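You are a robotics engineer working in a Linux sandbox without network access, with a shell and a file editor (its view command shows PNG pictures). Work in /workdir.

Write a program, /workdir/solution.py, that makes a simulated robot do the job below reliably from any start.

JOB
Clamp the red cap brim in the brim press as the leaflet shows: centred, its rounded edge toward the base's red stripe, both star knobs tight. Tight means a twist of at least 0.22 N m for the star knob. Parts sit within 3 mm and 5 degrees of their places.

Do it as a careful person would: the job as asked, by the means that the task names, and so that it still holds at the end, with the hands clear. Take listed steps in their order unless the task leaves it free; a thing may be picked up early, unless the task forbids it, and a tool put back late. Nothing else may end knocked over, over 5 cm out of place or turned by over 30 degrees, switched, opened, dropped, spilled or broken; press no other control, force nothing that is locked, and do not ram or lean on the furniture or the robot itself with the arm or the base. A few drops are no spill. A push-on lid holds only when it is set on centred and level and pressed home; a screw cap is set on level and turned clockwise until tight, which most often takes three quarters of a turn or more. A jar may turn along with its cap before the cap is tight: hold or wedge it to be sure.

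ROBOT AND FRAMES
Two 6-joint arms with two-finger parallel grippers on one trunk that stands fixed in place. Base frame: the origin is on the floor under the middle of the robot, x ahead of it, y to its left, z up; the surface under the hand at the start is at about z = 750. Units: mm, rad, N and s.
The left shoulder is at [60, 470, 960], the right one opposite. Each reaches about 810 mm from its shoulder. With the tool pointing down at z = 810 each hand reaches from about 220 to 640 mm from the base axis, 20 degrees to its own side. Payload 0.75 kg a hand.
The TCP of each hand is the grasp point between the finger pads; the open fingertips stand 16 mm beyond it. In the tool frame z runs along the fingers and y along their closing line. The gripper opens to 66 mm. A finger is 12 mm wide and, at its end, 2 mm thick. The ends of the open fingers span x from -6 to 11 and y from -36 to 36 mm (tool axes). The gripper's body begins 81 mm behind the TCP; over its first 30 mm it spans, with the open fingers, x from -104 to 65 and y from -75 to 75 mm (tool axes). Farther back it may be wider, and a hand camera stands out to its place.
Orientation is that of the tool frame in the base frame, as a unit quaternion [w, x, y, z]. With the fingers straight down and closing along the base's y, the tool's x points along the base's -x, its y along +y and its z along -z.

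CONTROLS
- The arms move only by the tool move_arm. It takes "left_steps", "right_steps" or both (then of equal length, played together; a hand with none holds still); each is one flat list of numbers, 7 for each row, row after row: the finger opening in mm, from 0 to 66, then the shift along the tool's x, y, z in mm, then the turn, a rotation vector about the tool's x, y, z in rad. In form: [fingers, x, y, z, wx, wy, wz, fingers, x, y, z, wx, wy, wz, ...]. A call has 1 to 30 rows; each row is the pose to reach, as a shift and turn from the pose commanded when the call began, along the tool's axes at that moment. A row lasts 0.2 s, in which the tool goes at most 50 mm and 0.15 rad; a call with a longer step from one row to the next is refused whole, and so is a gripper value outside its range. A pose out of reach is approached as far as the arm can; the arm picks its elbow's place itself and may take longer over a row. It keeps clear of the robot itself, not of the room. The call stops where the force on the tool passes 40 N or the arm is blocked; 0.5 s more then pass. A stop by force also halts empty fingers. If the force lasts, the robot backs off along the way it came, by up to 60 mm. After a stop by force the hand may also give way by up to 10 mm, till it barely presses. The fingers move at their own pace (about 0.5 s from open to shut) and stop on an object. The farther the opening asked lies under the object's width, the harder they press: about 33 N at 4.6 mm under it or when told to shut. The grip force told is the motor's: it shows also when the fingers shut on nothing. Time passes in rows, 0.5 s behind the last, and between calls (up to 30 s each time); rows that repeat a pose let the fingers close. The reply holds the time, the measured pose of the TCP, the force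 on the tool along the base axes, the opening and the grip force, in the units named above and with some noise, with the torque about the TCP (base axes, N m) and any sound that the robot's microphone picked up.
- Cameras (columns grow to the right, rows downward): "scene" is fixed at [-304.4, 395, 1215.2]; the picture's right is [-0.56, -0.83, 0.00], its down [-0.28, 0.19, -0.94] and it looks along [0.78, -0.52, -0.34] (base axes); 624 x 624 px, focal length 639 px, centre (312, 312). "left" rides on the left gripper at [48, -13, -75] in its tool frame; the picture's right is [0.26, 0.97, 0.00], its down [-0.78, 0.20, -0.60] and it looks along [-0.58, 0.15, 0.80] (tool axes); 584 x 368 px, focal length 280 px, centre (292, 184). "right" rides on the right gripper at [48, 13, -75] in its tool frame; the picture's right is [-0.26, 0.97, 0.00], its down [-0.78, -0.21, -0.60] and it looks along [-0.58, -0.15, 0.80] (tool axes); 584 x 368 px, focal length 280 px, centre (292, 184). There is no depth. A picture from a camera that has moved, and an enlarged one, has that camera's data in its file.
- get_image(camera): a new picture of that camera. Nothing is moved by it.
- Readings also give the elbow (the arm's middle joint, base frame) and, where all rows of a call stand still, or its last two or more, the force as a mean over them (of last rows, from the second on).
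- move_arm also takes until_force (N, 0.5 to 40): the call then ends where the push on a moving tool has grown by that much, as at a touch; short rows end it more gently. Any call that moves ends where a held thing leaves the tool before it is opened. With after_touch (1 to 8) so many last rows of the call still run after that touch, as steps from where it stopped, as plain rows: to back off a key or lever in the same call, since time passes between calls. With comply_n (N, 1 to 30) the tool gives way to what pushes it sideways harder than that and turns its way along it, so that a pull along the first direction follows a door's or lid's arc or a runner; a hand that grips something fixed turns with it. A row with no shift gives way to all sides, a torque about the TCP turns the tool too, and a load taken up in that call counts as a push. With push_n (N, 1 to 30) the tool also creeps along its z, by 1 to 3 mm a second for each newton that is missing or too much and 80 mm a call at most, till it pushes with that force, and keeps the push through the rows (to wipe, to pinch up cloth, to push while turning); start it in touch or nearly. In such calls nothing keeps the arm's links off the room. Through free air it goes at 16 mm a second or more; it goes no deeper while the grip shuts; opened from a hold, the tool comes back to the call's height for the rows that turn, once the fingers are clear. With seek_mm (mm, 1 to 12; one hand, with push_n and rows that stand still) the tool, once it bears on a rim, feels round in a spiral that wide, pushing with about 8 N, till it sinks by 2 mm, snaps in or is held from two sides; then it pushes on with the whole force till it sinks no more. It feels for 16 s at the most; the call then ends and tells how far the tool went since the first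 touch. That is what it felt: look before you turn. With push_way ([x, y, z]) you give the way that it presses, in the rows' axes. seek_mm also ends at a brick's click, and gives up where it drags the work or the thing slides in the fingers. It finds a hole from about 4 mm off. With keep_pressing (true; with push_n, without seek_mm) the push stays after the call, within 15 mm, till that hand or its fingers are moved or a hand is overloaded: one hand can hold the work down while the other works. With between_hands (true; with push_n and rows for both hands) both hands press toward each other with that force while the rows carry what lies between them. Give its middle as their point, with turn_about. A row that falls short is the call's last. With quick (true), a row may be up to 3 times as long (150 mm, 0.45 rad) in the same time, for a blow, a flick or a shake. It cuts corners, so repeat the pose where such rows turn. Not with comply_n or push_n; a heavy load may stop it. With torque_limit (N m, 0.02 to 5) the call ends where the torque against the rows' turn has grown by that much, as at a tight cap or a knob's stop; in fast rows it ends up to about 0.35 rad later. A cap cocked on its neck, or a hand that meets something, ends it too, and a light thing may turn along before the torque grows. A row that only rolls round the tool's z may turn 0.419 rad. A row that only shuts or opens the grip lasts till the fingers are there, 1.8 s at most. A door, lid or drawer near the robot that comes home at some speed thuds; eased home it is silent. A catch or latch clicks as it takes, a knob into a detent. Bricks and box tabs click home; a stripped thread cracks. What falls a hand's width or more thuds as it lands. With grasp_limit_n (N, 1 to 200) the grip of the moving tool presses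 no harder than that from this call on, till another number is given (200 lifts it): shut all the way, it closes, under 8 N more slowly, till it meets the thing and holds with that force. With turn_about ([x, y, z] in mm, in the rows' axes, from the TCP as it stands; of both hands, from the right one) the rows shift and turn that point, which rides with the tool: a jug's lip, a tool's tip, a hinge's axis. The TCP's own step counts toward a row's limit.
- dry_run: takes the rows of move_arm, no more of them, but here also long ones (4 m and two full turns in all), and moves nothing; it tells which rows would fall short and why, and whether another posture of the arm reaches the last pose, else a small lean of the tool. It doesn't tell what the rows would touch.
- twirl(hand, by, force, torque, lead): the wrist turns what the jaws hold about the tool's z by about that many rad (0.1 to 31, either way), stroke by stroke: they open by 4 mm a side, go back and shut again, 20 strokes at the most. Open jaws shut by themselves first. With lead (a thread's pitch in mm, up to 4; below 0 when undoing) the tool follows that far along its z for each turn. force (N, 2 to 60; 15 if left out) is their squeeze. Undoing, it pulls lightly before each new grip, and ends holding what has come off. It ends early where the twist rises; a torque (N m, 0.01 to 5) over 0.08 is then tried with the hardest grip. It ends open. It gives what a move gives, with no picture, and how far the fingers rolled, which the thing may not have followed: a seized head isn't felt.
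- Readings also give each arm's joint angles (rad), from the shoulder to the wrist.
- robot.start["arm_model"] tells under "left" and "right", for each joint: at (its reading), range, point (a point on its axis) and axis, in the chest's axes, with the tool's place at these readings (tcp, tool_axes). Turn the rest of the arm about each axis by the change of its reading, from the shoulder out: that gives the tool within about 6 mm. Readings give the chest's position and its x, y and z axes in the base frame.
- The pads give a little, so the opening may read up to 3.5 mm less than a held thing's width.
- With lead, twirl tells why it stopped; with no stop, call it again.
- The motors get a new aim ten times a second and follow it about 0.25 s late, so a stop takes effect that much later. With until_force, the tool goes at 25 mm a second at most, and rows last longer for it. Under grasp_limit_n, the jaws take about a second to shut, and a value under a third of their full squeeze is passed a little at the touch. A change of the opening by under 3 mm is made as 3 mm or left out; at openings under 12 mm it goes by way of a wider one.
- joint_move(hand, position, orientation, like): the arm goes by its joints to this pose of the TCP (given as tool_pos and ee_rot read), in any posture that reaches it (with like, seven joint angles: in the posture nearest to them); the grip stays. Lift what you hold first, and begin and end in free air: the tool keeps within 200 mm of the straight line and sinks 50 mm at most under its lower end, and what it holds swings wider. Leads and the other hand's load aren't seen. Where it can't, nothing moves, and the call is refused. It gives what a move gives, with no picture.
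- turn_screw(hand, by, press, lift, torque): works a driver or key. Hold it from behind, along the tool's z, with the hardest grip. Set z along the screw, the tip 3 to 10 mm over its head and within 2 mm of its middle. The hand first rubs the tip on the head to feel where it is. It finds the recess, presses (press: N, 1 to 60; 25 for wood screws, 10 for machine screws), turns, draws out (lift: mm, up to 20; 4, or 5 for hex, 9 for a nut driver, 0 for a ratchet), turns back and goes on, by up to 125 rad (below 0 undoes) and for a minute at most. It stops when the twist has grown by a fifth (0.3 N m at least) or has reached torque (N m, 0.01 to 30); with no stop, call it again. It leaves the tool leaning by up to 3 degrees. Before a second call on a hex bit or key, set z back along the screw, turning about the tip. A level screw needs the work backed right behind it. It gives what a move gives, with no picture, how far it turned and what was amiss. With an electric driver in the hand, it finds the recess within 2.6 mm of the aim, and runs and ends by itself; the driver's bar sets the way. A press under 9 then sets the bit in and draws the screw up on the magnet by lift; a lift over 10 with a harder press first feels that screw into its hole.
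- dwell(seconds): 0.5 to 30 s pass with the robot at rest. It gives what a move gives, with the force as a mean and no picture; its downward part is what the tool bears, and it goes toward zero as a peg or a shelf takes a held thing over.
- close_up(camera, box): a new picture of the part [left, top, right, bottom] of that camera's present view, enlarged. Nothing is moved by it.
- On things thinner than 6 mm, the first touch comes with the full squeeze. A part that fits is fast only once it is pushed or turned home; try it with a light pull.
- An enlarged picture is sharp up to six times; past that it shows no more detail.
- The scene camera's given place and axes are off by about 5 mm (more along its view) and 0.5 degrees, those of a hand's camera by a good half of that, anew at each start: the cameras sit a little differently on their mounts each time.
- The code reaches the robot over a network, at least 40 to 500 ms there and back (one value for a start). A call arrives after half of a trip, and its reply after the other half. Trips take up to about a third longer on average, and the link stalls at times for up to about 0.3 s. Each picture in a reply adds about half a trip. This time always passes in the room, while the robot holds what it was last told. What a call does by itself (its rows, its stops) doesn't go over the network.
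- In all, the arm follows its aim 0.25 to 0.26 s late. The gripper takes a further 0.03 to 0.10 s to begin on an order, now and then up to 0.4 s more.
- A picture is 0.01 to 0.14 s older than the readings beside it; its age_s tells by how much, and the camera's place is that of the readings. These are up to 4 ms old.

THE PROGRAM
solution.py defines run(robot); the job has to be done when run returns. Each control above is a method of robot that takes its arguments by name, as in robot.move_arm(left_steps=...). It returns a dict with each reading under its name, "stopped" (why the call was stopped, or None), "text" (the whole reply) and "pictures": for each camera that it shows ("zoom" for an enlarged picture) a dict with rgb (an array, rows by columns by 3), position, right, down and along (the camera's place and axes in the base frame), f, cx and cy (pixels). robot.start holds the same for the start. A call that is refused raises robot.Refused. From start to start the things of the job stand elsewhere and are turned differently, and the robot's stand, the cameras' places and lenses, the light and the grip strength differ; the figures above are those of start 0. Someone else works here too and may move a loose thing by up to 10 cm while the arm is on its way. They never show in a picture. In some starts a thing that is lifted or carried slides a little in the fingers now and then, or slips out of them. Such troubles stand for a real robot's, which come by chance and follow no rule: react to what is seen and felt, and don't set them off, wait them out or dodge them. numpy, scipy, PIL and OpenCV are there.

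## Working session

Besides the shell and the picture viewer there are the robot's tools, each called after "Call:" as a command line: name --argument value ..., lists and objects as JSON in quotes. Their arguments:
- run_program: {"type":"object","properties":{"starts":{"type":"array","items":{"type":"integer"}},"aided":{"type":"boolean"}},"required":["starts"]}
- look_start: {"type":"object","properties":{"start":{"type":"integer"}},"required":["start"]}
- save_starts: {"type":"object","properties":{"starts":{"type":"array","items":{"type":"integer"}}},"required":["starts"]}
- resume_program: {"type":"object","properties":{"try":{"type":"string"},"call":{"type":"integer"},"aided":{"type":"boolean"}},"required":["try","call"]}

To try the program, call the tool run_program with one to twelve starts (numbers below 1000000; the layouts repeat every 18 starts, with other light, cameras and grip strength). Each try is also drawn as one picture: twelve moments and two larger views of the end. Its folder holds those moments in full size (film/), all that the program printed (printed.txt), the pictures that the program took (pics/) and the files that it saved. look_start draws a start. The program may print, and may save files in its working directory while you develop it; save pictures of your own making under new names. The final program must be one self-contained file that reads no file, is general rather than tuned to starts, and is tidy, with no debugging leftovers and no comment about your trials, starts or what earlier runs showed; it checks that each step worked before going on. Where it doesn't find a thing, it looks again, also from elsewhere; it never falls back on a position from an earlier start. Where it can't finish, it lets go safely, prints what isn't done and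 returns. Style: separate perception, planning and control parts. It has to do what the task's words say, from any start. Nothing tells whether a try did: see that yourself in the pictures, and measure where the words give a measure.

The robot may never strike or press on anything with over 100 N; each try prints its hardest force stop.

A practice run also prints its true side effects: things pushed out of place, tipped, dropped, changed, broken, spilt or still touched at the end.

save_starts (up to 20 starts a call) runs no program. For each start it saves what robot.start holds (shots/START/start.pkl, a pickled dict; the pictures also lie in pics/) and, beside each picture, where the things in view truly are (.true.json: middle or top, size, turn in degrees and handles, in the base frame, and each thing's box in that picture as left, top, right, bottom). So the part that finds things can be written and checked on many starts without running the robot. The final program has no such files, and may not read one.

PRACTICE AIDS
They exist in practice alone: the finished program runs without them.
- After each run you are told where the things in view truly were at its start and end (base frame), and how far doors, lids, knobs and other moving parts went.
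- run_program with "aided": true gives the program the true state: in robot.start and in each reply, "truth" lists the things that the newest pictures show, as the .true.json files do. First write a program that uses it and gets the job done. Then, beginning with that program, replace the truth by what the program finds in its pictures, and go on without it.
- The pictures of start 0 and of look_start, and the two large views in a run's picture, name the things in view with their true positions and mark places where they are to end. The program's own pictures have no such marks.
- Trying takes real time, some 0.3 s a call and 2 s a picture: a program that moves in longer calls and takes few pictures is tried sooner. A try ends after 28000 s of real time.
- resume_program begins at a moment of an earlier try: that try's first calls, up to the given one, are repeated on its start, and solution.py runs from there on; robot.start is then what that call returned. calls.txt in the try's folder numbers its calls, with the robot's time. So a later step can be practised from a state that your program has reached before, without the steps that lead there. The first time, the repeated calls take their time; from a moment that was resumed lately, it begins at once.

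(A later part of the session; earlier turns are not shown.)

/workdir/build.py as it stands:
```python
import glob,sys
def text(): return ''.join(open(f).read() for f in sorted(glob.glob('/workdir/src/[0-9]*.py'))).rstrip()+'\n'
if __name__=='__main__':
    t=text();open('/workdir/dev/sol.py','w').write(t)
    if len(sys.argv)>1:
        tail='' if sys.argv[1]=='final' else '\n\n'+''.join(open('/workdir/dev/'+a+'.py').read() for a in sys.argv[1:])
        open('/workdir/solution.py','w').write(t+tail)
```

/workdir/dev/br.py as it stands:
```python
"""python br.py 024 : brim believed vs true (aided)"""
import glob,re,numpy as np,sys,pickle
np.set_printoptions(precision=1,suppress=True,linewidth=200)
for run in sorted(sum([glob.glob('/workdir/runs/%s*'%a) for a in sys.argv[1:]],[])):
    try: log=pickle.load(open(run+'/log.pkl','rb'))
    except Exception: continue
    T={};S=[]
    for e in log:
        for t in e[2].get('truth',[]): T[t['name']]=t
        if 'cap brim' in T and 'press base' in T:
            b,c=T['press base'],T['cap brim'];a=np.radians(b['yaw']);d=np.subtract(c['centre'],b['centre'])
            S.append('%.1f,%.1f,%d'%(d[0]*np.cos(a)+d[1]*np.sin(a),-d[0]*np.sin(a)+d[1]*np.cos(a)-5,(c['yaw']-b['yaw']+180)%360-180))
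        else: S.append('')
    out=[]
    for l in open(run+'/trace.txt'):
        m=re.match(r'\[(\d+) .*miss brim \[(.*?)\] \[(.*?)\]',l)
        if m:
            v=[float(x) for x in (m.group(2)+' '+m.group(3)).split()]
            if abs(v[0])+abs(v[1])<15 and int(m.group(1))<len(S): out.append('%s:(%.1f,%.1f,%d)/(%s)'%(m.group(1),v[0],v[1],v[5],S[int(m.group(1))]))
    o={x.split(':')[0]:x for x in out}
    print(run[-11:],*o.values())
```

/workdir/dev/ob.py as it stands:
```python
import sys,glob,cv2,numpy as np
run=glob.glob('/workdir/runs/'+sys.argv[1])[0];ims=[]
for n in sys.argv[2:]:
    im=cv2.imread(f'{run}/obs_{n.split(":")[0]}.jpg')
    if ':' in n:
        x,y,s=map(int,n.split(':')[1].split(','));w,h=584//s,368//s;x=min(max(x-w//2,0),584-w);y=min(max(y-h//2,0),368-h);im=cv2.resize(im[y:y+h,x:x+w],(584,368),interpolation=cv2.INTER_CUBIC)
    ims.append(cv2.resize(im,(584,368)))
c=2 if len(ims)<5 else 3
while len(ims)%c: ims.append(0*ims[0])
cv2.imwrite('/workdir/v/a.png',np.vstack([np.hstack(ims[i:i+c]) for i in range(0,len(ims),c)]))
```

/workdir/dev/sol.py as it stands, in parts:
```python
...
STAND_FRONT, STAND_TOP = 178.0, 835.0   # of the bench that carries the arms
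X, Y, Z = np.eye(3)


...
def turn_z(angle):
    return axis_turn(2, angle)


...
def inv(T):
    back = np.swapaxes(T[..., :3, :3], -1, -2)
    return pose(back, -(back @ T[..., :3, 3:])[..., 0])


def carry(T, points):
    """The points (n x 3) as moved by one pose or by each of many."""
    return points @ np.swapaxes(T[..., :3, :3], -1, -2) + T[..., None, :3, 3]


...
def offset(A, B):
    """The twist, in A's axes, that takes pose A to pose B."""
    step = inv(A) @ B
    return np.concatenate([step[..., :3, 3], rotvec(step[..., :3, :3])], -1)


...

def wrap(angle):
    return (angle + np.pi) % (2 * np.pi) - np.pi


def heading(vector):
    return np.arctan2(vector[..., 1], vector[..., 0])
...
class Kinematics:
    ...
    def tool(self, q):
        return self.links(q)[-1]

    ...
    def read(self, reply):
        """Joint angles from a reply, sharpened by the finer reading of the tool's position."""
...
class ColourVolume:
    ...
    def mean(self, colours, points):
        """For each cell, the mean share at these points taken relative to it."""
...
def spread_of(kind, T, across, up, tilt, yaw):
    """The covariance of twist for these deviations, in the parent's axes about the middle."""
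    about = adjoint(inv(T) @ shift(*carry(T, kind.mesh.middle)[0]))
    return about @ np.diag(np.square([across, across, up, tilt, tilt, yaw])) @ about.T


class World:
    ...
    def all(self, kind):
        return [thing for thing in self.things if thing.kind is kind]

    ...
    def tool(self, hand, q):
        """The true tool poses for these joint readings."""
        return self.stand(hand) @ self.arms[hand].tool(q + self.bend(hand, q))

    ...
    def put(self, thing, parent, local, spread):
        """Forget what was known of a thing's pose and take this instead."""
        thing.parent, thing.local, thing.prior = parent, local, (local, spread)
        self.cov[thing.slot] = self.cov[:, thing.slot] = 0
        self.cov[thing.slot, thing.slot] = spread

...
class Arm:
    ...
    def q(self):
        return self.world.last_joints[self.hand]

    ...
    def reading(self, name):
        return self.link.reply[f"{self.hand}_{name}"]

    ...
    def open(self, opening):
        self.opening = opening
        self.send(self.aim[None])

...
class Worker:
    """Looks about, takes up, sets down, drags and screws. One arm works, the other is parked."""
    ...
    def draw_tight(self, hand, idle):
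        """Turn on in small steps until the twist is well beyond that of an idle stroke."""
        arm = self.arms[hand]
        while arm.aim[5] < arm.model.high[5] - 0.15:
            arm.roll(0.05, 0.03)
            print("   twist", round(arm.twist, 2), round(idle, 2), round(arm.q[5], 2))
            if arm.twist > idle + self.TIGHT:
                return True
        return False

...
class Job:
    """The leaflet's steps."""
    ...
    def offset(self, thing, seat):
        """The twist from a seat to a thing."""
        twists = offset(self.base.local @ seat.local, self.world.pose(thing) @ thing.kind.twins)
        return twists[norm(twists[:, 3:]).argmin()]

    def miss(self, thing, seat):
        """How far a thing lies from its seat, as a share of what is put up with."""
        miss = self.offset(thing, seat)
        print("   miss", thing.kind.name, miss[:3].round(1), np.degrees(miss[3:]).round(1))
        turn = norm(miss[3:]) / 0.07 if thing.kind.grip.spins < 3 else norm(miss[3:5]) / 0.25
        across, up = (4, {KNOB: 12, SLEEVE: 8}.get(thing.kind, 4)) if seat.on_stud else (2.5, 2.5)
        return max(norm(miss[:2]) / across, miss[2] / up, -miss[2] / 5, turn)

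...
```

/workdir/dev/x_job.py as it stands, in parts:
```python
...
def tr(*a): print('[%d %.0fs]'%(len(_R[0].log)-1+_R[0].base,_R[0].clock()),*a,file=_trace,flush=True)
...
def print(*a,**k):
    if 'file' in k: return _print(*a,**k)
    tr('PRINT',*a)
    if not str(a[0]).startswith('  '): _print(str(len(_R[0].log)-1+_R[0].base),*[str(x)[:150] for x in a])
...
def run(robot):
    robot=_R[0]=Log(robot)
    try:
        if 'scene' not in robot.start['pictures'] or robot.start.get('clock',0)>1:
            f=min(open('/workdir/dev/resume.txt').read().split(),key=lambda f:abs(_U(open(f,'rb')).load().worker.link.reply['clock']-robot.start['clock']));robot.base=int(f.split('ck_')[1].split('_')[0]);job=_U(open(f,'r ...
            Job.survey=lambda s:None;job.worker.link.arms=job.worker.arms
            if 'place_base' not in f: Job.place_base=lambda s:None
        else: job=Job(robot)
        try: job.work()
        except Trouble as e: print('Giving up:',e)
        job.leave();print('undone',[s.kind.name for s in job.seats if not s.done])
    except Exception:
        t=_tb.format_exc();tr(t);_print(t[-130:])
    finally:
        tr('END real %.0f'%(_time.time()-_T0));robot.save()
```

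```bash
cd /workdir && cat > /tmp/e1.py <<'EOF'
import sys,re
sys.path.insert(0,'/workdir/dev'); from ed import *
sub('65','''            print("   twist", round(arm.twist, 2), round(idle, 2), round(arm.q[5], 2))\n''','')
s=open('/workdir/src/65_skills.py').read()
s=re.sub(r' +print\("   stroke".*\n','',s);open('/workdir/src/65_skills.py','w').write(s)
sub('70','''        print("   miss", thing.kind.name, miss[:3].round(1), np.degrees(miss[3:]).round(1))\n''','')
EOF
python /tmp/e1.py; cat >> dev/x_job.py <<'EOF'
_miss=Job.miss
def _m(s,t,seat):
    m=s.offset(t,seat);tr('PRINT','   miss',t.kind.name,m[:3].round(1),np.degrees(m[3:]).round(1));return _miss(s,t,seat)
Job.miss=_m
_stroke,_dt=Worker.stroke,Worker.draw_tight
def _st(s,h,seat,*a,**k):
    arm=s.arms[h];q=arm.q[5];out=_stroke(s,h,seat,*a,**k)
    tr('PRINT','   stroke',out,round(arm.q[5]-q,2),round(arm.twist,2),arm.tool[:3,3].round(1),arm.reading('ft_force'),arm.reading('opening'));return out
def _d(s,h,idle):
    arm=s.arms[h];q=arm.q[5];out=_dt(s,h,idle);tr('PRINT','   twist',out,round(arm.twist,2),round(idle,2),round(arm.q[5]-q,2));return out
Worker.stroke,Worker.draw_tight=_st,_d
EOF
python build.py; awk 'length>120{print FILENAME":"FNR": "$0}' src/*.py; grep -n "print(" src/*.py
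cat > dev/unused.py <<'EOF'
import ast,re,collections
src=open('/workdir/dev/sol.py').read();tree=ast.parse(src)
words=collections.Counter(re.findall(r'[A-Za-z_]\w*',src))
for n in ast.walk(tree):
    if isinstance(n,(ast.FunctionDef,ast.ClassDef)) and words[n.name]<2: print('def',n.name)
    if isinstance(n,ast.Name) and isinstance(n.ctx,ast.Store) and words[n.id]<2: print('var',n.id,n.lineno)
    if isinstance(n,ast.Attribute) and isinstance(n.ctx,ast.Store) and words[n.attr]<2: print('attr',n.attr,n.lineno)
    if isinstance(n,ast.alias) and words[(n.asname or n.name)]<2: print('import',n.name)
    if isinstance(n,ast.FunctionDef):
        loads={m.id for m in ast.walk(n) if isinstance(m,ast.Name) and isinstance(m.ctx,ast.Load)}
        for a in n.args.args:
            if a.arg not in loads and a.arg not in('self','cls'): print('arg',n.name,a.arg)
        for m in ast.walk(n):
            if isinstance(m,ast.Name) and isinstance(m.ctx,ast.Store) and m.id not in loads and m.id!='_': print('local',n.name,m.id)
EOF
python dev/unused.py
```

```text
src/30_vision.py:363:             scores = np.array([np.average([self.mean(colours, carry(turn, spots)) for colours, spots in patches], 0, weights)
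src/40_eyes.py:272:         scores = np.array([np.prod([volume.mean((colour,), carry(turn, np.array(spots))) for colour, spots in patches], 0)
src/40_eyes.py:351:                 places = np.reshape([(inv(board.local) @ thing.local)[:2, 3] for thing in self.world.all(kind)], (-1, 1, 2))
src/65_skills.py:270:         world.put(thing, seat.parent, local, spread_of(thing.kind, local, 0.5 if seat.on_stud else 1.5, 1.5, 0.04, 0.03))
src/70_job.py:45:                print(f"Trouble: {trouble}.")
src/70_job.py:252:        print(f"Giving up: {trouble}.")
src/70_job.py:255:    print("Not done: " + ", ".join(undone) + "." if undone else "The brim is clamped.")
def wrap
def run
var X 26
```

```bash
cd /workdir && cat > /tmp/e2.py <<'EOF'
import sys,re
sys.path.insert(0,'/workdir/dev'); from ed import *
sub('30','''            scores = np.array([np.average([self.mean(colours, carry(turn, spots)) for colours, spots in patches], 0, weights)
                               - 0.6 * self.mean(kind.colours, carry(turn, around)) for turn in turn_z(yaws)])
''','''            inside = [[self.mean(colours, carry(turn, spots)) for colours, spots in patches] for turn in turn_z(yaws)]
            outside = [self.mean(kind.colours, carry(turn, around)) for turn in turn_z(yaws)]
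            scores = np.average(inside, 1, weights) - 0.6 * np.array(outside)
''')
sub('40','''        scores = np.array([np.prod([volume.mean((colour,), carry(turn, np.array(spots))) for colour, spots in patches], 0)
                           for turn in turns])
''','''        scores = np.prod([[volume.mean((colour,), carry(turn, np.array(spots))) for turn in turns]
                          for colour, spots in patches], 0)
''')
sub('40','''                places = np.reshape([(inv(board.local) @ thing.local)[:2, 3] for thing in self.world.all(kind)], (-1, 1, 2))
''','''                places = [(inv(board.local) @ thing.local)[:2, 3] for thing in self.world.all(kind)]
                places = np.reshape(places, (-1, 1, 2))
''')
sub('65','''        world.put(thing, seat.parent, local, spread_of(thing.kind, local, 0.5 if seat.on_stud else 1.5, 1.5, 0.04, 0.03))
''','''        play = 0.5 if seat.on_stud else 1.5
        world.put(thing, seat.parent, local, spread_of(thing.kind, local, play, 1.5, 0.04, 0.03))
''')
sub('10','''def wrap(angle):
    return (angle + np.pi) % (2 * np.pi) - np.pi


''','')
sub('00','X, Y, Z = np.eye(3)\n','_, Y, Z = np.eye(3)\n')
EOF
python /tmp/e2.py; python build.py; grep -n "\bX\b\|wrap(" src/*.py dev/mock.py dev/rp.py dev/br.py dev/rep.py dev/ob.py | head; cat dev/all.sh; cat dev/rep.py
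```

```text
#!/bin/bash
export OMP_NUM_THREADS=1; cd /workdir/dev; (python $1 0 1 2 3 4 5 6 7 8 > o1.txt 2>&1 &  python $1 9 10 11 12 13 14 15 16 17 > o2.txt 2>&1; wait); cat o1.txt o2.txt | grep -v "twist rose" | cut -c1-${2:-330} | head -40
"""python rep.py 020 : short report of each try of a batch"""
import sys,glob,re,pickle,numpy as np
for run in sorted(glob.glob('/workdir/runs/%s*'%sys.argv[1])):
    T=open(run+'/trace.txt').read().splitlines();ev=[]
    for l in T:
        m=re.match(r'\[(\d+) (\d+)s\] (.*)',l)
        if not m: ev.append(l.strip()[:70]) if 'Error' in l else None;continue
        n,t,x=m.groups();w=x.split()
        if w[0]=='TAKE': ev.append(w[2][:3].replace('sta','kno')+w[1][0].upper()+n)
        elif w[0]=='CENTRE': ev.append('C'+n)
        elif w[0]=='DRAG': ev.append('D')
        elif w[0]=='REFIND': ev.append('RF'+n)
        elif w[0]=='TIGHTEN': ev.append('T'+n)
        elif w[0]=='PRINT' and w[1] in('Trouble:','Giving','undone'): ev.append('<%s %s>'%(n,' '.join(w[2:]).replace('the ','')[:60]))
        elif w[0]=='END': ev.append('END %ss real%s'%(t,w[-1]))
    s=int(run.split('start')[1]);print(run.split('/')[-1],'L%d:'%(s%18),*ev)
```

```bash
cd /workdir && sed -i 's/^_, Y, Z = np.eye(3)$/Y, Z = np.eye(3)[1:]/' src/00_head.py && python build.py log x_job && timeout 560 dev/all.sh mock.py 200
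```

```text
0 Dr lowL7 briL7 sleR0 sleR0 uppR0 wasR0 wasR0 knoR0 T0.3 knoR0 T0.3 | 119 calls 67 pics 255s cpu 11s
1 Dr Dr lowL7 briL15 sleR7 sleR44 uppR0 wasR0 wasR0 knoR0 T0.3 knoR0 T0.3 | 127 calls 69 pics 284s cpu 13s
2 Dl Dl lowL7 briL0 sleR29 sleR0 uppR7 wasR29 wasR0 knoR7* knoL0 T0.3 knoR0 T0.3 | 138 calls 74 pics 299s cpu 14s
3 Dl Dl lowL0 briL0 sleR7 sleL30 uppR22 wasR0 wasL15 knoR0 T0.2 knoR25* knoL29* knoL0 T0.2 | 157 calls 79 pics 384s cpu 17s
4 Dl Dl lowL7 briL0 sleR14 sleL22 uppR7 wasR0 wasL15 knoR0 T0.2 knoR0* knoL14* knoL0 T0.2 | 150 calls 79 pics 343s cpu 17s
5 Dr Dl Dl lowL0 briL0 sleR0 sleR0 uppR0 wasR0 wasR0 knoR0 T0.1 knoR0 T0.4 | 134 calls 71 pics 288s cpu 11s
6 Dr lowL7 briL7 sleR0 sleR7 uppR0 wasR0 wasR7 knoR0 T0.2 knoR45* knoR0 T0.1 | 129 calls 72 pics 279s cpu 13s
7 Dl Dl Dl lowL0 briL0 sleR0 sleR29 uppR14 wasR7 wasR22 knoR0 T0.4 knoR52* knoR10* knoR22* knoL0 T0.4 | 164 calls 86 pics 375s cpu 19s
8 Dr Dr Dr lowL14 briL15 sleR0 sleR45 uppR0 wasR0 wasR7 knoR0 T0.2 knoR45* knoR10* knoR22* knoR0 T0.4 | 161 calls 86 pics 363s cpu 21s
9 Dl lowL0 briL0 sleR0 sleR7 uppR0 wasR0 wasR0 knoR0 T0.3 knoR0 T0.3 | 119 calls 67 pics 258s cpu 10s
10 Dl Dl Dl lowL0 briL0 sleR0 sleR37* sleL0 uppR22 wasR0 wasL29 knoR0 T0.2 knoL29* knoL0 T0.3 | 158 calls 81 pics 356s cpu 20s
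11 incomplete
12 Dl Dl lowL0 briL0 sleR0 sleR30 uppR7 wasR0 wasR22 knoR0 T0.1 knoR7* knoL0 T0.2 | 140 calls 74 pics 321s cpu 13s
13 Dl lowL0 briL0 sleR0 sleR0 uppR0 wasR0 wasR0 knoR0 T0.2 knoR0 T0.4 | 119 calls 67 pics 263s cpu 11s
14 Dl Dr lowL0 briL0 sleR0 sleR30 uppR7 wasR0 wasR29 knoR0 T0.3 knoR25* knoR22* knoL0 T0.2 | 147 calls 79 pics 334s cpu 16s
15 Dl Dl lowL0 briL0 sleR29 sleR45 uppL14 wasR29 wasR0 knoR7* knoL0 T0.2 knoR0 T0.4 | 150 calls 76 pics 363s cpu 16s
16 Dl Dl lowL0 briL0 sleR0 sleR22 uppR7 wasR0 wasR14 knoR0 T0.2 knoR7* knoL0 T0.1 | 139 calls 74 pics 313s cpu 14s
17 lowL0 briL0 sleR0* sleL0 sleR0 uppR22 wasL29 wasR0 knoL0 T0.2 knoR0 T0.2 | 130 calls 70 pics 304s cpu 14s
```

Call:
run_program --starts '[200,201,202,203,204,205,206,207,208,209,210,211]' --aided false

```text
start 200: the program ran to its end; ended at 1094 s after 423 calls; force stops 0; side effects: none; picture: runs/030_start200/film.png
truly, at the start (base frame, mm): press base middle [397.0, 67.0, 796.0], turned -19.0 degrees; lower mould middle [280.0, 342.0, 783.0], turned 96.0 degrees; cap brim middle [477.0, 322.0, 788.0], turned -79.0 degrees; upper mould middle [429.0, -222.0, 780.0], turned 3.0 degrees; stop sleeve middle [501.0, -128.0, 785.0], turned -119.0 degrees; washer middle [402.0, -103.0, 769.0], turned -87.0 degrees; stop sleeve middle [550.0, -163.0, 785.0], turned -174.0 degrees; washer middle [405.0, -158.0, 769.0], turned -87.0 degrees; star knob middle [347.0, -99.0, 771.0], turned 31.0 degrees; star knob middle [325.0, -162.0, 771.0], turned -87.0 degrees; brim board middle [418.0, 310.0, 777.0], turned -79.0 degrees; clamp board middle [425.0, -162.0, 761.0], turned -87.0 degrees; brim press leaflet middle [719.0, 98.0, 883.0], turned -87.0 degrees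; box lid middle [563.0, 558.0, 850.0], turned -88.0 degrees
truly, at the end (base frame, mm): press base middle [380.0, 58.0, 796.0], turned 34.0 degrees; lower mould middle [381.0, 58.0, 789.0], turned -146.0 degrees; cap brim middle [379.0, 61.0, 798.0], turned 34.0 degrees; upper mould middle [380.0, 57.0, 810.0], turned 34.0 degrees; stop sleeve middle [474.0, 120.0, 791.0], turned -108.0 degrees; washer middle [586.0, 442.0, 751.0], turned 59.0 degrees; stop sleeve middle [287.0, -4.0, 791.0], turned -126.0 degrees; washer middle [405.0, -158.0, 769.0], turned -87.0 degrees; star knob middle [346.0, -99.0, 771.0], turned 30.0 degrees; star knob middle [325.0, -162.0, 771.0], turned -87.0 degrees; box lid middle [562.0, 568.0, 850.0], turned -88.0 degrees; brim board middle [418.0, 310.0, 777.0], turned -79.0 degrees; cap brush middle [509.0, -378.0, 766.0], turned -62.0 degrees; baseball cap middle [594.0, 563.0, 824.0], its own corners [[465.0, 643.0, 788.0], [464.0, 500.0, 777.0], [673.0, 489.0, 810.0], [670.0, 625.0, 832.0]], 71% lying open; lint roller roll middle [522.0, -557.0, 776.0], turned to 0.0 degrees (shut 0.0, open 360.0); baseball cap middle [572.0, 573.0, 799.0], its own corners [[424.0, 638.0, 764.0], [433.0, 489.0, 761.0], [644.0, 497.0, 765.0], [702.0, 666.0, 811.0]], 68% lying open
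truly, parts that move: lint roller roll turns from 0 (shut) to 360 (open) degrees: 0 at the start, 0 to 0 on the way, 0 at the end
234 Trouble: the washer is not seen in the fingers.
238 Trouble: the washer is not seen in the fingers.
246 Trouble: no hand can take hold of the washer.
260 Trouble: no hand can take hold of the washer.
326 Trouble: the washer is nowhere to be seen.
362 Trouble: the washer is not where it should be.
393 Trouble: no hand can take hold of the washer.
408 Trouble: no hand can take hold of the washer.
420 Trouble: no hand can take hold of the washer.
420 Giving up: the washer would not go to its place
423 undone ['washer', 'washer', 'star knob', 'star knob']

start 201: the program did not end by itself; ended at 96 s after 39 calls; force stops 0; side effects: none; picture: runs/030_start201/film.png
truly, at the start (base frame, mm): press base middle [473.0, 55.0, 796.0], turned 180.0 degrees; lower mould middle [364.0, 341.0, 783.0], turned -132.0 degrees; cap brim middle [529.0, 365.0, 788.0], turned -85.0 degrees; upper mould middle [426.0, -175.0, 780.0], turned 4.0 degrees; stop sleeve middle [518.0, -91.0, 785.0], turned -66.0 degrees; washer middle [397.0, -57.0, 769.0], turned -86.0 degrees; stop sleeve middle [448.0, -83.0, 785.0], turned -64.0 degrees; washer middle [401.0, -112.0, 769.0], turned -86.0 degrees; star knob middle [585.0, -58.0, 765.0], turned 6.0 degrees; star knob middle [315.0, -47.0, 771.0], turned -87.0 degrees; clamp board middle [422.0, -116.0, 761.0], turned -86.0 degrees; cap brush middle [559.0, -328.0, 766.0], turned -62.0 degrees; brim board middle [470.0, 360.0, 777.0], turned -85.0 degrees
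truly, at the end (base frame, mm): press base middle [473.0, 55.0, 796.0], turned 180.0 degrees; lower mould middle [364.0, 341.0, 783.0], turned -132.0 degrees; cap brim middle [529.0, 365.0, 788.0], turned -85.0 degrees; upper mould middle [426.0, -175.0, 780.0], turned 4.0 degrees; stop sleeve middle [518.0, -91.0, 785.0], turned -66.0 degrees; washer middle [397.0, -57.0, 769.0], turned -86.0 degrees; stop sleeve middle [448.0, -83.0, 785.0], turned -64.0 degrees; washer middle [401.0, -112.0, 769.0], turned -86.0 degrees; star knob middle [585.0, -58.0, 765.0], turned 6.0 degrees; star knob middle [315.0, -47.0, 771.0], turned -87.0 degrees; brim board middle [470.0, 360.0, 777.0], turned -85.0 degrees; box lid middle [613.0, 608.0, 850.0], turned -88.0 degrees; baseball cap middle [644.0, 605.0, 824.0], its own corners [[515.0, 684.0, 788.0], [515.0, 541.0, 777.0], [723.0, 530.0, 810.0], [720.0, 666.0, 832.0]], 71% lying open; baseball cap middle [622.0, 614.0, 799.0], its own corners [[473.0, 680.0, 765.0], [483.0, 530.0, 763.0], [693.0, 538.0, 765.0], [750.0, 707.0, 812.0]], 68% lying open; storage box middle [613.0, 608.0, 800.0], turned -88.0 degrees; baseball cap middle [619.0, 614.0, 796.0], its own corners [[483.0, 686.0, 756.0], [489.0, 532.0, 756.0], [697.0, 553.0, 764.0], [698.0, 689.0, 766.0]], 70% lying open
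truly, parts that move: lint roller roll turns from 0 (shut) to 360 (open) degrees: 0 at the start, 0 to 0 on the way, 0 at the end

start 202: the simulator could not run this start; take another

start 203: the simulator could not run this start; take another

start 204: the simulator could not run this start; take another

start 205: the program ran to its end; ended at 1360 s after 550 calls; force stops 0; side effects: none; picture: runs/030_start205/film.png
truly, at the start (base frame, mm): press base middle [560.0, 68.0, 796.0], turned -115.0 degrees; lower mould middle [385.0, 303.0, 783.0], turned 70.0 degrees; cap brim middle [542.0, 322.0, 788.0], turned -92.0 degrees; upper mould middle [463.0, -248.0, 780.0], turned 1.0 degrees; stop sleeve middle [480.0, -161.0, 785.0], turned -14.0 degrees; washer middle [442.0, -128.0, 769.0], turned -89.0 degrees; stop sleeve middle [566.0, -192.0, 785.0], turned -143.0 degrees; washer middle [442.0, -183.0, 769.0], turned -89.0 degrees; star knob middle [272.0, -118.0, 763.0], turned 46.0 degrees; star knob middle [327.0, -184.0, 771.0], turned 130.0 degrees; clamp board middle [463.0, -188.0, 761.0], turned -89.0 degrees; brim board middle [482.0, 325.0, 777.0], turned -92.0 degrees; cap brush middle [559.0, -378.0, 766.0], turned -62.0 degrees
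truly, at the end (base frame, mm): press base middle [353.0, 52.0, 796.0], turned -64.0 degrees; cap brim middle [357.0, 55.0, 798.0], turned -63.0 degrees; upper mould middle [354.0, 52.0, 810.0], turned 116.0 degrees; washer middle [403.0, -48.0, 833.0], turned -36.0 degrees; star knob middle [303.0, 152.0, 847.0], turned 132.0 degrees; star knob middle [403.0, -48.0, 847.0], turned 104.0 degrees; brim board middle [482.0, 325.0, 777.0], turned -92.0 degrees; box lid middle [613.0, 558.0, 850.0], turned -88.0 degrees; cap brush middle [559.0, -378.0, 766.0], turned -62.0 degrees; lint roller roll middle [572.0, -557.0, 776.0], turned to 0.0 degrees (shut 0.0, open 360.0); baseball cap middle [644.0, 555.0, 824.0], its own corners [[515.0, 634.0, 788.0], [515.0, 491.0, 777.0], [723.0, 480.0, 810.0], [720.0, 616.0, 832.0]], 71% lying open; baseball cap middle [622.0, 564.0, 799.0], its own corners [[473.0, 630.0, 765.0], [483.0, 480.0, 763.0], [693.0, 488.0, 765.0], [750.0, 657.0, 812.0]], 68% lying open; baseball cap middle [619.0, 564.0, 796.0], its own corners [[483.0, 636.0, 756.0], [489.0, 482.0, 756.0], [697.0, 503.0, 764.0], [698.0, 639.0, 766.0]], 70% lying open
truly, parts that move: lint roller roll turns from 0 (shut) to 360 (open) degrees: 0 at the start, 0 to 0 on the way, 0 at the end
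550 undone []

start 206: the simulator could not run this start; take another

start 207: the simulator could not run this start; take another

start 208: the program ran to its end; ended at 1289 s after 545 calls; force stops 0; side effects: none; picture: runs/030_start208/film.png
truly, at the start (base frame, mm): press base middle [447.0, 76.0, 796.0], turned 152.0 degrees; lower mould middle [384.0, 285.0, 783.0], turned 45.0 degrees; cap brim middle [530.0, 312.0, 788.0], turned -96.0 degrees; upper mould middle [446.0, -223.0, 780.0], turned 4.0 degrees; stop sleeve middle [379.0, -107.0, 785.0], turned -73.0 degrees; washer middle [419.0, -104.0, 769.0], turned -86.0 degrees; stop sleeve middle [615.0, -96.0, 760.0], turned 94.0 degrees; washer middle [422.0, -159.0, 769.0], turned -86.0 degrees; star knob middle [316.0, -107.0, 771.0], turned 16.0 degrees; star knob middle [342.0, -164.0, 771.0], turned -86.0 degrees; clamp board middle [443.0, -163.0, 761.0], turned -86.0 degrees; brim board middle [470.0, 319.0, 777.0], turned -96.0 degrees; cap brush middle [559.0, -378.0, 766.0], turned -62.0 degrees
truly, at the end (base frame, mm): press base middle [397.0, 70.0, 796.0], turned -134.0 degrees; lower mould middle [397.0, 70.0, 789.0], turned 46.0 degrees; cap brim middle [401.0, 66.0, 798.0], turned -134.0 degrees; upper mould middle [396.0, 69.0, 810.0], turned 46.0 degrees; stop sleeve middle [319.0, -10.0, 791.0], turned -59.0 degrees; washer middle [319.0, -11.0, 833.0], turned -55.0 degrees; stop sleeve middle [474.0, 150.0, 791.0], turned 109.0 degrees; washer middle [474.0, 150.0, 833.0], turned -47.0 degrees; star knob middle [474.0, 151.0, 847.0], turned -173.0 degrees; star knob middle [319.0, -11.0, 847.0], turned -97.0 degrees; brim board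 middle [471.0, 319.0, 777.0], turned -96.0 degrees; box lid middle [613.0, 558.0, 850.0], turned -88.0 degrees; cap brush middle [559.0, -378.0, 766.0], turned -62.0 degrees; baseball cap middle [644.0, 554.0, 824.0], its own corners [[515.0, 634.0, 788.0], [515.0, 491.0, 777.0], [723.0, 480.0, 810.0], [720.0, 616.0, 832.0]], 71% lying open; lint roller roll middle [572.0, -557.0, 776.0], turned to 0.0 degrees (shut 0.0, open 360.0)
truly, parts that move: lint roller roll turns from 0 (shut) to 360 (open) degrees: 0 at the start, 0 to 0 on the way, 0 at the end
127 Trouble: the left arm was stopped: stopped in row 6 (left hand): the held thing left the tool; the commanded pose is now the measured one.
545 undone []

start 209: the program ran to its end; ended at 1336 s after 499 calls; force stops 0; side effects: none; picture: runs/030_start209/film.png
truly, at the start (base frame, mm): press base middle [477.0, 172.0, 796.0], turned 16.0 degrees; lower mould middle [318.0, 429.0, 779.0], turned -95.0 degrees; cap brim middle [530.0, 365.0, 788.0], turned -90.0 degrees; upper mould middle [465.0, -195.0, 780.0], turned 0.0 degrees; stop sleeve middle [588.0, -39.0, 777.0], turned 31.0 degrees; washer middle [445.0, -75.0, 769.0], turned -90.0 degrees; stop sleeve middle [623.0, -79.0, 777.0], turned -94.0 degrees; washer middle [445.0, -130.0, 769.0], turned -90.0 degrees; star knob middle [330.0, -75.0, 771.0], turned 38.0 degrees; star knob middle [253.0, -127.0, 763.0], turned 96.0 degrees; clamp board middle [465.0, -135.0, 761.0], turned -90.0 degrees; cap brush middle [559.0, -328.0, 766.0], turned -62.0 degrees; brim board middle [470.0, 365.0, 777.0], turned -90.0 degrees
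truly, at the end (base frame, mm): press base middle [392.0, 95.0, 796.0], turned 36.0 degrees; lower mould middle [393.0, 95.0, 789.0], turned -144.0 degrees; cap brim middle [390.0, 99.0, 798.0], turned 36.0 degrees; upper mould middle [393.0, 95.0, 810.0], turned 36.0 degrees; stop sleeve middle [483.0, 161.0, 791.0], turned 132.0 degrees; washer middle [483.0, 161.0, 833.0], turned -46.0 degrees; stop sleeve middle [301.0, 29.0, 791.0], turned -117.0 degrees; washer middle [302.0, 28.0, 833.0], turned -84.0 degrees; star knob middle [482.0, 161.0, 847.0], turned 28.0 degrees; star knob middle [302.0, 29.0, 847.0], turned -110.0 degrees; brim board middle [470.0, 365.0, 777.0], turned -90.0 degrees; box lid middle [613.0, 608.0, 850.0], turned -88.0 degrees; lint roller roll middle [572.0, -507.0, 776.0], turned to 0.0 degrees (shut 0.0, open 360.0); cap brush middle [559.0, -328.0, 766.0], turned -62.0 degrees; lint roller middle [565.0, -558.0, 776.0], turned 82.0 degrees
truly, parts that move: lint roller roll turns from 0 (shut) to 360 (open) degrees: 0 at the start, 0 to 0 on the way, 0 at the end
499 undone []

start 210: the simulator could not run this start; take another

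start 211: the program did not end by itself; ended at 107 s after 40 calls; force stops 0; side effects: none; picture: runs/030_start211/film.png
truly, at the start (base frame, mm): press base middle [390.0, 3.0, 796.0], turned 164.0 degrees; lower mould middle [308.0, 183.0, 783.0], turned 19.0 degrees; cap brim middle [452.0, 229.0, 788.0], turned -80.0 degrees; upper mould middle [396.0, -280.0, 780.0], turned 4.0 degrees; stop sleeve middle [571.0, -287.0, 777.0], turned 63.0 degrees; washer middle [368.0, -162.0, 769.0], turned -86.0 degrees; stop sleeve middle [257.0, -180.0, 785.0], turned 60.0 degrees; washer middle [372.0, -216.0, 769.0], turned -86.0 degrees; star knob middle [419.0, -148.0, 771.0], turned 82.0 degrees; star knob middle [478.0, -205.0, 772.0], turned 70.0 degrees; clamp board middle [392.0, -220.0, 761.0], turned -86.0 degrees; brim board middle [393.0, 219.0, 777.0], turned -80.0 degrees; cap brush middle [509.0, -428.0, 766.0], turned -62.0 degrees
truly, at the end (base frame, mm): press base middle [390.0, 3.0, 796.0], turned 164.0 degrees; lower mould middle [308.0, 183.0, 783.0], turned 19.0 degrees; cap brim middle [452.0, 229.0, 788.0], turned -80.0 degrees; upper mould middle [396.0, -280.0, 780.0], turned 4.0 degrees; stop sleeve middle [571.0, -287.0, 777.0], turned 63.0 degrees; washer middle [368.0, -162.0, 769.0], turned -86.0 degrees; stop sleeve middle [257.0, -180.0, 785.0], turned 60.0 degrees; washer middle [372.0, -216.0, 769.0], turned -86.0 degrees; star knob middle [419.0, -148.0, 771.0], turned 82.0 degrees; star knob middle [478.0, -205.0, 772.0], turned 70.0 degrees; brim board middle [393.0, 219.0, 777.0], turned -80.0 degrees; brim press leaflet middle [733.0, 97.0, 883.0], turned -78.0 degrees; box lid middle [563.0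, 508.0, 850.0], turned -88.0 degrees; baseball cap middle [594.0, 505.0, 824.0], its own corners [[465.0, 584.0, 788.0], [465.0, 441.0, 777.0], [673.0, 430.0, 810.0], [670.0, 566.0, 832.0]], 71% lying open; storage box middle [563.0, 508.0, 800.0], turned -88.0 degrees; baseball cap middle [572.0, 514.0, 799.0], its own corners [[423.0, 580.0, 765.0], [433.0, 430.0, 763.0], [643.0, 438.0, 765.0], [700.0, 607.0, 812.0]], 68% lying open
```

```bash
cd /workdir; free -m; cat /sys/fs/cgroup/memory.max /sys/fs/cgroup/memory.peak /sys/fs/cgroup/memory.events 2>/dev/null; ls runs | tail -14; for r in 201 211; do echo == $r; ls runs/030_start$r | head -20; tail -3 runs/030_start$r/printed.txt; tail -4 runs/030_start$r/trace.txt | cut -c1-200; tail -2 runs/030_start$r/calls.txt; done; python dev/rep.py 030 2>&1 | cut -c1-900
```

```text
               total        used        free      shared  buff/cache   available
Mem:            3984         277        3786          13          89        3707
Swap:              0           0           0
028_start123
029_start115
030_start200
030_start201
030_start202
030_start203
030_start204
030_start205
030_start206
030_start207
030_start208
030_start209
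030_start210
030_start211
== 201
calls.txt
film
film.png
pics
printed.txt
solution.py
trace.txt
[39 95s] cand upper mould 87@[425, -177, 780] 33@[341, -182, 779]
[39 95s] cand star knob 91@[314, -48, 772] 74@[585, -59, 766] 16@[525, 18, 763]
[39 95s] cand sleeve 95@[517, -92, 786] 94@[447, -83, 785] 24@[401, -114, 780]
[39 95s] cand washer 97@[400, -113, 770] 95@[397, -58, 771] 45@[448, -83, 765]
38 95.1 s move_arm
39 95.3 s get_image
== 211
calls.txt
film
film.png
pics
printed.txt
solution.py
trace.txt
[40 106s] cand press base 72@[385, 4, 797] 28@[304, 27, 796]
[40 106s] cand brim 93@[445, 232, 788]
[40 106s] cand lower mould 94@[302, 184, 783] 27@[662, -5, 779]
[40 106s] cand upper mould 83@[391, -279, 780] 48@[418, -277, 780]
39 106.3 s move_arm
40 106.7 s get_image
030_start200 L2: D RF58 D RF79 D RF97 mouL104 lefB119 rigS138 lefS158 rigS174 mouU196 lefW218 <234 washer is not seen in fingers.> <238 washer is not seen in fingers.> <246 no hand can take hold of washer.> RF254 <260 no hand can take hold of washer.> RF265 <326 washer is nowhere to be seen.> RF333 rigW359 <362 washer is not where it should be.> RF363 <393 no hand can take hold of washer.> RF398 <408 no hand can take hold of washer.> RF414 <420 no hand can take hold of washer.> <420 up: washer would not go to its place> <423 ['washer', 'washer', 'star knob', 'star knob']> END 1094s real2528
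030_start201 L3:
030_start202 L4:
030_start203 L5:
030_start204 L6:
030_start205 L7: D RF54 D RF84 D RF103 mouL110 lefB125 rigS144 rigS161 mouU183 rigW229 rigW245 knoS282 T300 knoS383 knoS402 knoS416 knoS430 T462 <550 []> END 1360s real3576
030_start206 L8:
030_start207 L9:
030_start208 L10: D RF55 D RF74 D RF95 D RF114 mouL120 <127 left arm was stopped: stopped in row 6 (left hand): held thi> RF130 mouL137 lefB170 rigS190 rigS208 lefS222 mouU244 rigW267 rigW283 lefW297 knoS313 T332 knoS411 knoS426 T451 <545 []> END 1289s real3395
030_start209 L11: D RF64 mouL70 lefB95 rigS114 lefS129 rigS146 C168 mouU186 lefW208 rigW223 knoS239 knoS254 T272 knoS352 knoS370 knoS385 T407 <499 []> END 1336s real3522
030_start210 L12:
030_start211 L13:
```

```bash
cd /workdir && awk -F'[][ ]' '$2>=220 && $2<=330' runs/030_start200/trace.txt | cut -c1-190 | head -150
```

```text
[220 489s] see left 220 leaf100 B96 star86 star90 wash79 wash82 wash94
[221 492s]   at left [392.7 -78.7 815.4] miss [-1.3  0.8 -0.7] tilt 31 F [-5.2, 9.1, 1.4] op 42.0
[222 492s] see left 222 leaf100 B97 star87 star84 wash62 wash68 wash81
[223 496s]   at left [403.9 -97.9 782.2] miss [ 0.1 -0.2  0.7] tilt 31 F [-7.2, 10.4, 1.9] op 42.0
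[225 500s]   at left [403.1 -98.  829.2] miss [-0.8 -0.2 -2.6] tilt 30 F [1.4, -0.2, -4.5] op 22.5
[226 500s] see left 226 leaf100 B97 star87 wash97 wash70
[226 500s] SET_DOWN washer washer
[227 504s]   at left [474.  122.9 881.2] miss [ 1.1 -0.1 -0.4] tilt 30 F [1.1, -0.6, 2.9] op 22.5
[228 504s] see left 228 uppe97 leaf72 B71 B38 B95 wash88
[229 507s]   at left [473.9 121.9 855.3] miss [ 1.  -0.7  8.1] tilt 31 F [-2.9, 3.3, 10.9] op 22.0
[230 509s]   at left [474.  122.9 879.7] miss [ 0.   1.  -1.5] tilt 31 F [-0.1, 0.8, -4.5] op 22.0
[231 509s] see left 231 uppe95 leaf77 B88 B95 wash68
[232 514s]   at left [464.1 120.7 855.5] miss [ 0.3 -2.8  8.2] tilt 45 F [-4.2, 3.5, 10.7] op 22.0
[233 516s]   at left [463.8 120.4 879.7] miss [-0.3 -0.2 -0.8] tilt 44 F [0.6, 0.6, -4.9] op 21.5
[234 516s] see left 234 uppe95 leaf60 B93 wash49
[234 516s] PRINT Trouble: the washer is not seen in the fingers.
[235 519s]   at left [463.4 120.7 939.5] miss [-0.2  0.2 -1. ] tilt 44 F [0.1, -0.7, -4.9] op 21.5
[235 519s] SET_DOWN washer washer
[237 522s]   at left [462.2 121.1 879.7] miss [-1.4  0.6 -1.1] tilt 44 F [-0.2, 0.3, 1.4] op 21.5
[238 522s] see left 238 uppe90 uppe92 leaf56 B83 wash50
[238 522s] PRINT Trouble: the washer is not seen in the fingers.
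[239 525s]   at left [461.7 122.2 938.9] miss [-0.4  1.1 -1.4] tilt 44 F [-0.5, 0.1, -5.3] op 21.5
[239 525s] SET_DOWN washer washer
[241 532s]   at left [587.6 440.1 787.9] miss [-0.8  0.3 -0.7] tilt 44 F [-10.2, 3.0, 2.9] op 21.0
[242 532s] see left 242 B23 B58 wash40
[243 535s]   at left [587.6 438.9 769. ] miss [-0.7 -0.9 -0.3] tilt 44 F [-9.4, 4.4, 2.9] op 21.0
[243 535s] LET_GO washer washer
[245 539s]   at left [588.4 439.  813.4] miss [ 0.3  0.2 -0.7] tilt 44 F [11.0, -2.7, -4.0] op 40.0
[246 539s] see left 246 B12 wash72 wash70
[246 539s] PRINT    miss washer [272.5 210.4 -83.2] [ 1.3  0.6 -3.5]
[246 539s] PRINT    miss washer [272.5 210.4 -83.2] [ 1.3  0.6 -3.5]
[246 539s] PRINT Trouble: no hand can take hold of the washer.
[249 546s]   at left [586.8 439.8 902.9] miss [-0.2 -1.  -1. ] tilt 44 F [-0.8, 0.2, -5.3] op 43.0
[251 553s]   at left [520.5 349.8 920.2] miss [ 0.6 -0.5  0.3] tilt 0 F [9.2, -2.8, -0.2] op 66.0
[253 556s]   at left [520.6 471.  920.8] miss [0.6 0.4 0.8] tilt 17 F [8.8, 0.6, -1.0] op 66.0
[254 556s] see left 252 leaf83 B47 B100 wash53 wash58
[254 556s] see left 254 pres57 uppe78 uppe80 leaf75 B100 B72 pres50 brim84 slee84 wash47 wash47
[254 556s] REFIND washer 
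[255 561s]   at left [450.8 470.5 920.5] miss [1.2 0.  1. ] tilt 0 F [8.5, 1.4, -0.6] op 66.0
[257 564s]   at left [519.6 411.3 918.8] miss [-0.4  0.5 -1.1] tilt 14 F [-10.9, 1.7, -1.4] op 66.0
[259 568s]   at left [520.5 291.  920.1] miss [0.5 0.2 0. ] tilt 14 F [9.7, -2.2, -1.1] op 66.0
[260 568s] see left 256 pres82 leaf77 B91 B93
[260 568s] see left 258 B100
[260 568s] see left 260 leaf100 B100
[260 568s] cand washer 82@[633, 314, 758] 55@[452, 576, 749]
[260 568s] see left 256 pres93 leaf78 B91 B92 wash96
[260 568s] see left 258 B99
[260 568s] see left 260 leaf100 B100
[260 568s] PRINT    miss washer [236.7  73.7 -73.6] [ 43.4 -24.5  -0.8]
[260 568s] PRINT Trouble: no hand can take hold of the washer.
[262 576s]   at left [520.3 411.5 920.1] miss [0.5 0.8 0.3] tilt 14 F [9.7, 0.4, -0.9] op 66.0
[264 579s]   at left [519.5 291.  919.7] miss [-0.3  0.3 -0.1] tilt 14 F [8.1, -2.0, -1.5] op 66.0
[265 579s] see left 263 B99 wash5 wash13
[265 579s] see left 265 pres88 uppe95 pres86 leaf88 B100 uppe81 brim70 wash9
[265 579s] REFIND washer 
[266 586s]   at left [519.  172.1 919.1] miss [-0.8  0.7 -0.5] tilt 0 F [-11.8, 7.8, -2.3] op 66.0
[268 588s]   at left [520.1 291.4 920.4] miss [0.1 0.5 0.4] tilt 0 F [11.1, -3.3, -0.1] op 66.0
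[270 593s]   at left [520.7 411.  920.6] miss [0.7 0.1 0.6] tilt 0 F [7.5, -1.0, -0.6] op 66.0
[271 593s] see left 267 leaf74 B65
[271 593s] see left 269 leaf100 B99
[271 593s] see left 271 pres30 uppe70 uppe80 leaf92 B77 B89 pres50 brim62 slee90 star58
[271 593s] cand washer 55@[589, 447, 750] 36@[486, 121, 841]
[272 600s]   at left [520.2 411.6 920.1] miss [0.6 0.7 0.1] tilt 17 F [9.5, -0.5, -0.6] op 66.0
[274 603s]   at left [449.9 472.4 920.4] miss [0.  1.5 0.4] tilt 0 F [8.4, -0.9, -1.2] op 66.0
[275 603s] see left 273 leaf59 B100
[275 603s] see left 275 pres27 lowe85 uppe64 uppe65 leaf60 B86 pres28 lowe84 brim60 slee90
[275 603s] cand washer 41@[589, 447, 751] 36@[664, 315, 756]
[276 612s]   at left [518.8 350.6 918.6] miss [-0.9 -0.4 -0.9] tilt 15 F [-10.4, 4.1, -0.8] op 66.0
[278 615s]   at left [518.4 230.2 919.4] miss [-1.6 -0.8 -0.6] tilt 14 F [-14.0, 7.1, -2.1] op 66.0
[280 618s]   at left [518.3 110.3 919. ] miss [-1.7 -0.6 -1. ] tilt 17 F [-9.9, 10.1, -1.4] op 66.0
[281 618s] see left 277 leaf77 B100
[281 618s] see left 279 pres93 uppe93 leaf78 B90 pres93 slee66
[281 618s] see left 281 uppe100 leaf67 B48 B46
[281 618s] cand washer 44@[588, 447, 751] 17@[470, 122, 835]
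[282 628s]   at left [520.9 231.6 920. ] miss [ 1.2  0.2 -0.1] tilt 28 F [8.7, -3.5, -1.5] op 66.0
[285 638s]   at left [379.8 230.4 919.8] miss [-0.2 -0.6 -0.2] tilt 29 F [5.5, -5.3, -1.1] op 66.0
[286 638s] see left 283 pres89 lowe77 uppe95 leaf100 B99 pres87 lowe77 brim72 slee59
[286 638s] see left 286 pres68 lowe74 uppe88 uppe89 B0 B100 B100 pres94 lowe77 brim85 slee100
[286 638s] cand washer 43@[588, 447, 750] 23@[669, 316, 757]
[287 647s]   at left [519.4 471.4 919.9] miss [-0.4  0.4 -0.7] tilt 29 F [-9.4, 1.0, -1.1] op 66.0
[289 651s]   at left [380.1 471.6 920.4] miss [0.1 0.6 0.4] tilt 0 F [6.8, 0.0, -0.3] op 66.0
[291 654s]   at left [448.3 410.6 918.6] miss [-1.7 -0.4 -1.4] tilt 0 F [-7.3, 2.2, -1.1] op 66.0
[292 654s] see left 288 leaf57 B96
[292 654s] see left 290 B94
[292 654s] see left 292 leaf0 B100
[292 654s] cand washer 45@[588, 447, 752] 18@[412, -100, 764]
[293 664s]   at left [ 300.4  439.8 1110.1] miss [ 0.5 -0.   0.3] tilt 0 F [4.5, -1.6, 3.1] op 66.0
[294 668s]   at right [ 379.1 -165.2  919.1] miss [-0.9 -0.4 -0.9] tilt 0 F [-5.5, -5.9, -1.3] op 66.0
[296 670s]   at right [ 449.5 -106.5  919.6] miss [-0.5 -1.8 -0.4] tilt 14 F [-13.5, -9.6, -2.0] op 66.0
[297 670s] see right 295 leaf100 B100 star36 wash87
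[297 670s] see right 297 pres93 leaf100 B100 wash90
[297 670s] cand washer 45@[588, 447, 751] 32@[477, 122, 767]
[298 682s]   at right [ 300.8 -439.8 1111.7] miss [0.7 0.3 1.4] tilt 0 F [4.9, 1.8, 2.9] op 66.0
[299 686s]   at left [518.6  50.5 919.7] miss [-1.3 -0.6 -0.3] tilt 17 F [-11.5, 9.9, -1.3] op 66.0
[301 689s]   at left [521.4 171.8 919.6] miss [ 1.4  0.7 -0.4] tilt 17 F [9.9, -5.9, -1.1] op 66.0
[303 694s]   at left [449.4 111.1 919.5] miss [-0.6 -0.  -0.5] tilt 14 F [-11.6, 10.5, -2.2] op 66.0
[304 694s] see left 300 leaf65 B57 wash61
[304 694s] see left 302 pres63 lowe56 uppe81 uppe88 leaf68 B82 pres63 lowe62 brim77 slee81 wash92
[304 694s] see left 304 pres88 uppe83 pres89 leaf100 B6 B67 uppe85 brim90
[304 694s] cand washer 46@[588, 447, 752] 14@[458, 567, 761]
[305 706s]   at left [450.6 470.5 920.3] miss [ 1.  -0.9  0.2] tilt 0 F [7.8, -0.5, -1.0] op 66.0
[307 709s]   at left [450.3 471.5 920.5] miss [0.4 0.3 0.6] tilt 17 F [6.7, 1.5, -1.1] op 66.0
[308 709s] see left 306 leaf55 B48 B98
[308 709s] see left 308 leaf100 B99
[308 709s] cand washer 39@[588, 446, 752] 13@[600, 514, 759]
[309 722s]   at left [ 309.9  351.6 1010.2] miss [-0.5 -0.1  0.4] tilt 28 F [5.2, -0.2, 1.4] op 66.0
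[312 734s]   at left [ 238.9   -7.6 1008.6] miss [-1.1  1.3 -1.4] tilt 29 F [-1.2, 8.2, -2.0] op 66.0
[314 736s]   at left [ 310.5  -67.9 1008.2] miss [ 0.5  0.9 -1.8] tilt 29 F [-5.1, 12.5, -2.4] op 66.0
[315 736s] see left 310 B100
[315 736s] see left 313 pres93 uppe92 B88 uppe94 brim85 star100 star84
[315 736s] see left 315 pres87 lowe86 uppe80 pres87 B95 uppe81 lowe90 brim89 star93 star70 wash88
[316 745s]   at left [ 300.4  440.3 1111.2] miss [0.3 0.2 1.1] tilt 0 F [4.7, -0.9, 3.3] op 66.0
[317 749s]   at right [ 240.4 -405.  1011.2] miss [ 0.4 -0.2  1.2] tilt 0 F [5.0, 0.9, 3.6] op 66.0
[319 752s]   at right [ 448.  -464.7 1008.7] miss [-2.   0.1 -1.3] tilt 17 F [-7.0, 2.0, -2.0] op 66.0
[321 756s]   at right [ 519.1 -404.6 1008.2] miss [-0.9  0.2 -1.8] tilt 14 F [-7.8, -1.3, -2.5] op 66.0
[322 756s] see right 318 pres76 lowe63 uppe84 uppe83 leaf90 B97 B96 pres79 lowe80 brim83 slee87 star91 star73 wash100
[322 756s] see right 320 pres64 lowe25 uppe79 uppe79 leaf77 B94 B89 pres67 lowe34 brim96 slee95 star85 star71 wash100
[322 756s] see right 322 pres84 pres84 leaf31 B99 star92 star66 wash100
[322 756s] cand washer 40@[588, 447, 752] 13@[284, -5, 834]
[323 769s]   at right [ 239.5 -164.1  921.2] miss [-0.5  1.1  0.9] tilt 29 F [1.8, 7.0, -0.7] op 66.0
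[325 776s]   at right [ 309.3 -106.4  919.2] miss [-0.7 -1.  -0.8] tilt 28 F [-6.5, -7.9, -0.2] op 66.0
[326 776s] see right 324 pres85 lowe54 uppe95 B89 pres83 lowe68 slee97 star94 star84
[326 776s] see right 326 pres100 uppe98 B97 pres100 star88 star85 wash84
[326 776s] cand washer 40@[588, 447, 751] 10@[284, -6, 837]
[326 776s] PRINT Trouble: the washer is nowhere to be seen.
[327 788s]   at right [ 308.7 -107.   938.9] miss [-0.6 -0.7 -1. ] tilt 29 F [-0.7, -0.2, -3.0] op 66.0
[329 793s]   at right [ 299.5 -439.7 1110. ] miss [-0.7  0.3  0.2] tilt 0 F [4.5, 2.2, 4.0] op 66.0
[330 796s]   at left [519.4 411.5 919.3] miss [-0.6  0.2 -0.7] tilt 14 F [-9.9, -0.8, -1.3] op 66.0
```

```bash
cd /workdir && dmesg 2>/dev/null | grep -i -E "oom|killed" | tail -5; cat dev/ob.py; python dev/ob.py 030_start200 226:292,150,3 228:292,150,3 231:292,150,3 234:292,150,3 238:292,150,3 246:292,150,3
```

```text
import sys,glob,cv2,numpy as np
run=glob.glob('/workdir/runs/'+sys.argv[1])[0];ims=[]
for n in sys.argv[2:]:
    im=cv2.imread(f'{run}/obs_{n.split(":")[0]}.jpg')
    if ':' in n:
        x,y,s=map(int,n.split(':')[1].split(','));w,h=584//s,368//s;x=min(max(x-w//2,0),584-w);y=min(max(y-h//2,0),368-h);im=cv2.resize(im[y:y+h,x:x+w],(584,368),interpolation=cv2.INTER_CUBIC)
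    ims.append(cv2.resize(im,(584,368)))
c=2 if len(ims)<5 else 3
while len(ims)%c: ims.append(0*ims[0])
cv2.imwrite('/workdir/v/a.png',np.vstack([np.hstack(ims[i:i+c]) for i in range(0,len(ims),c)]))
```

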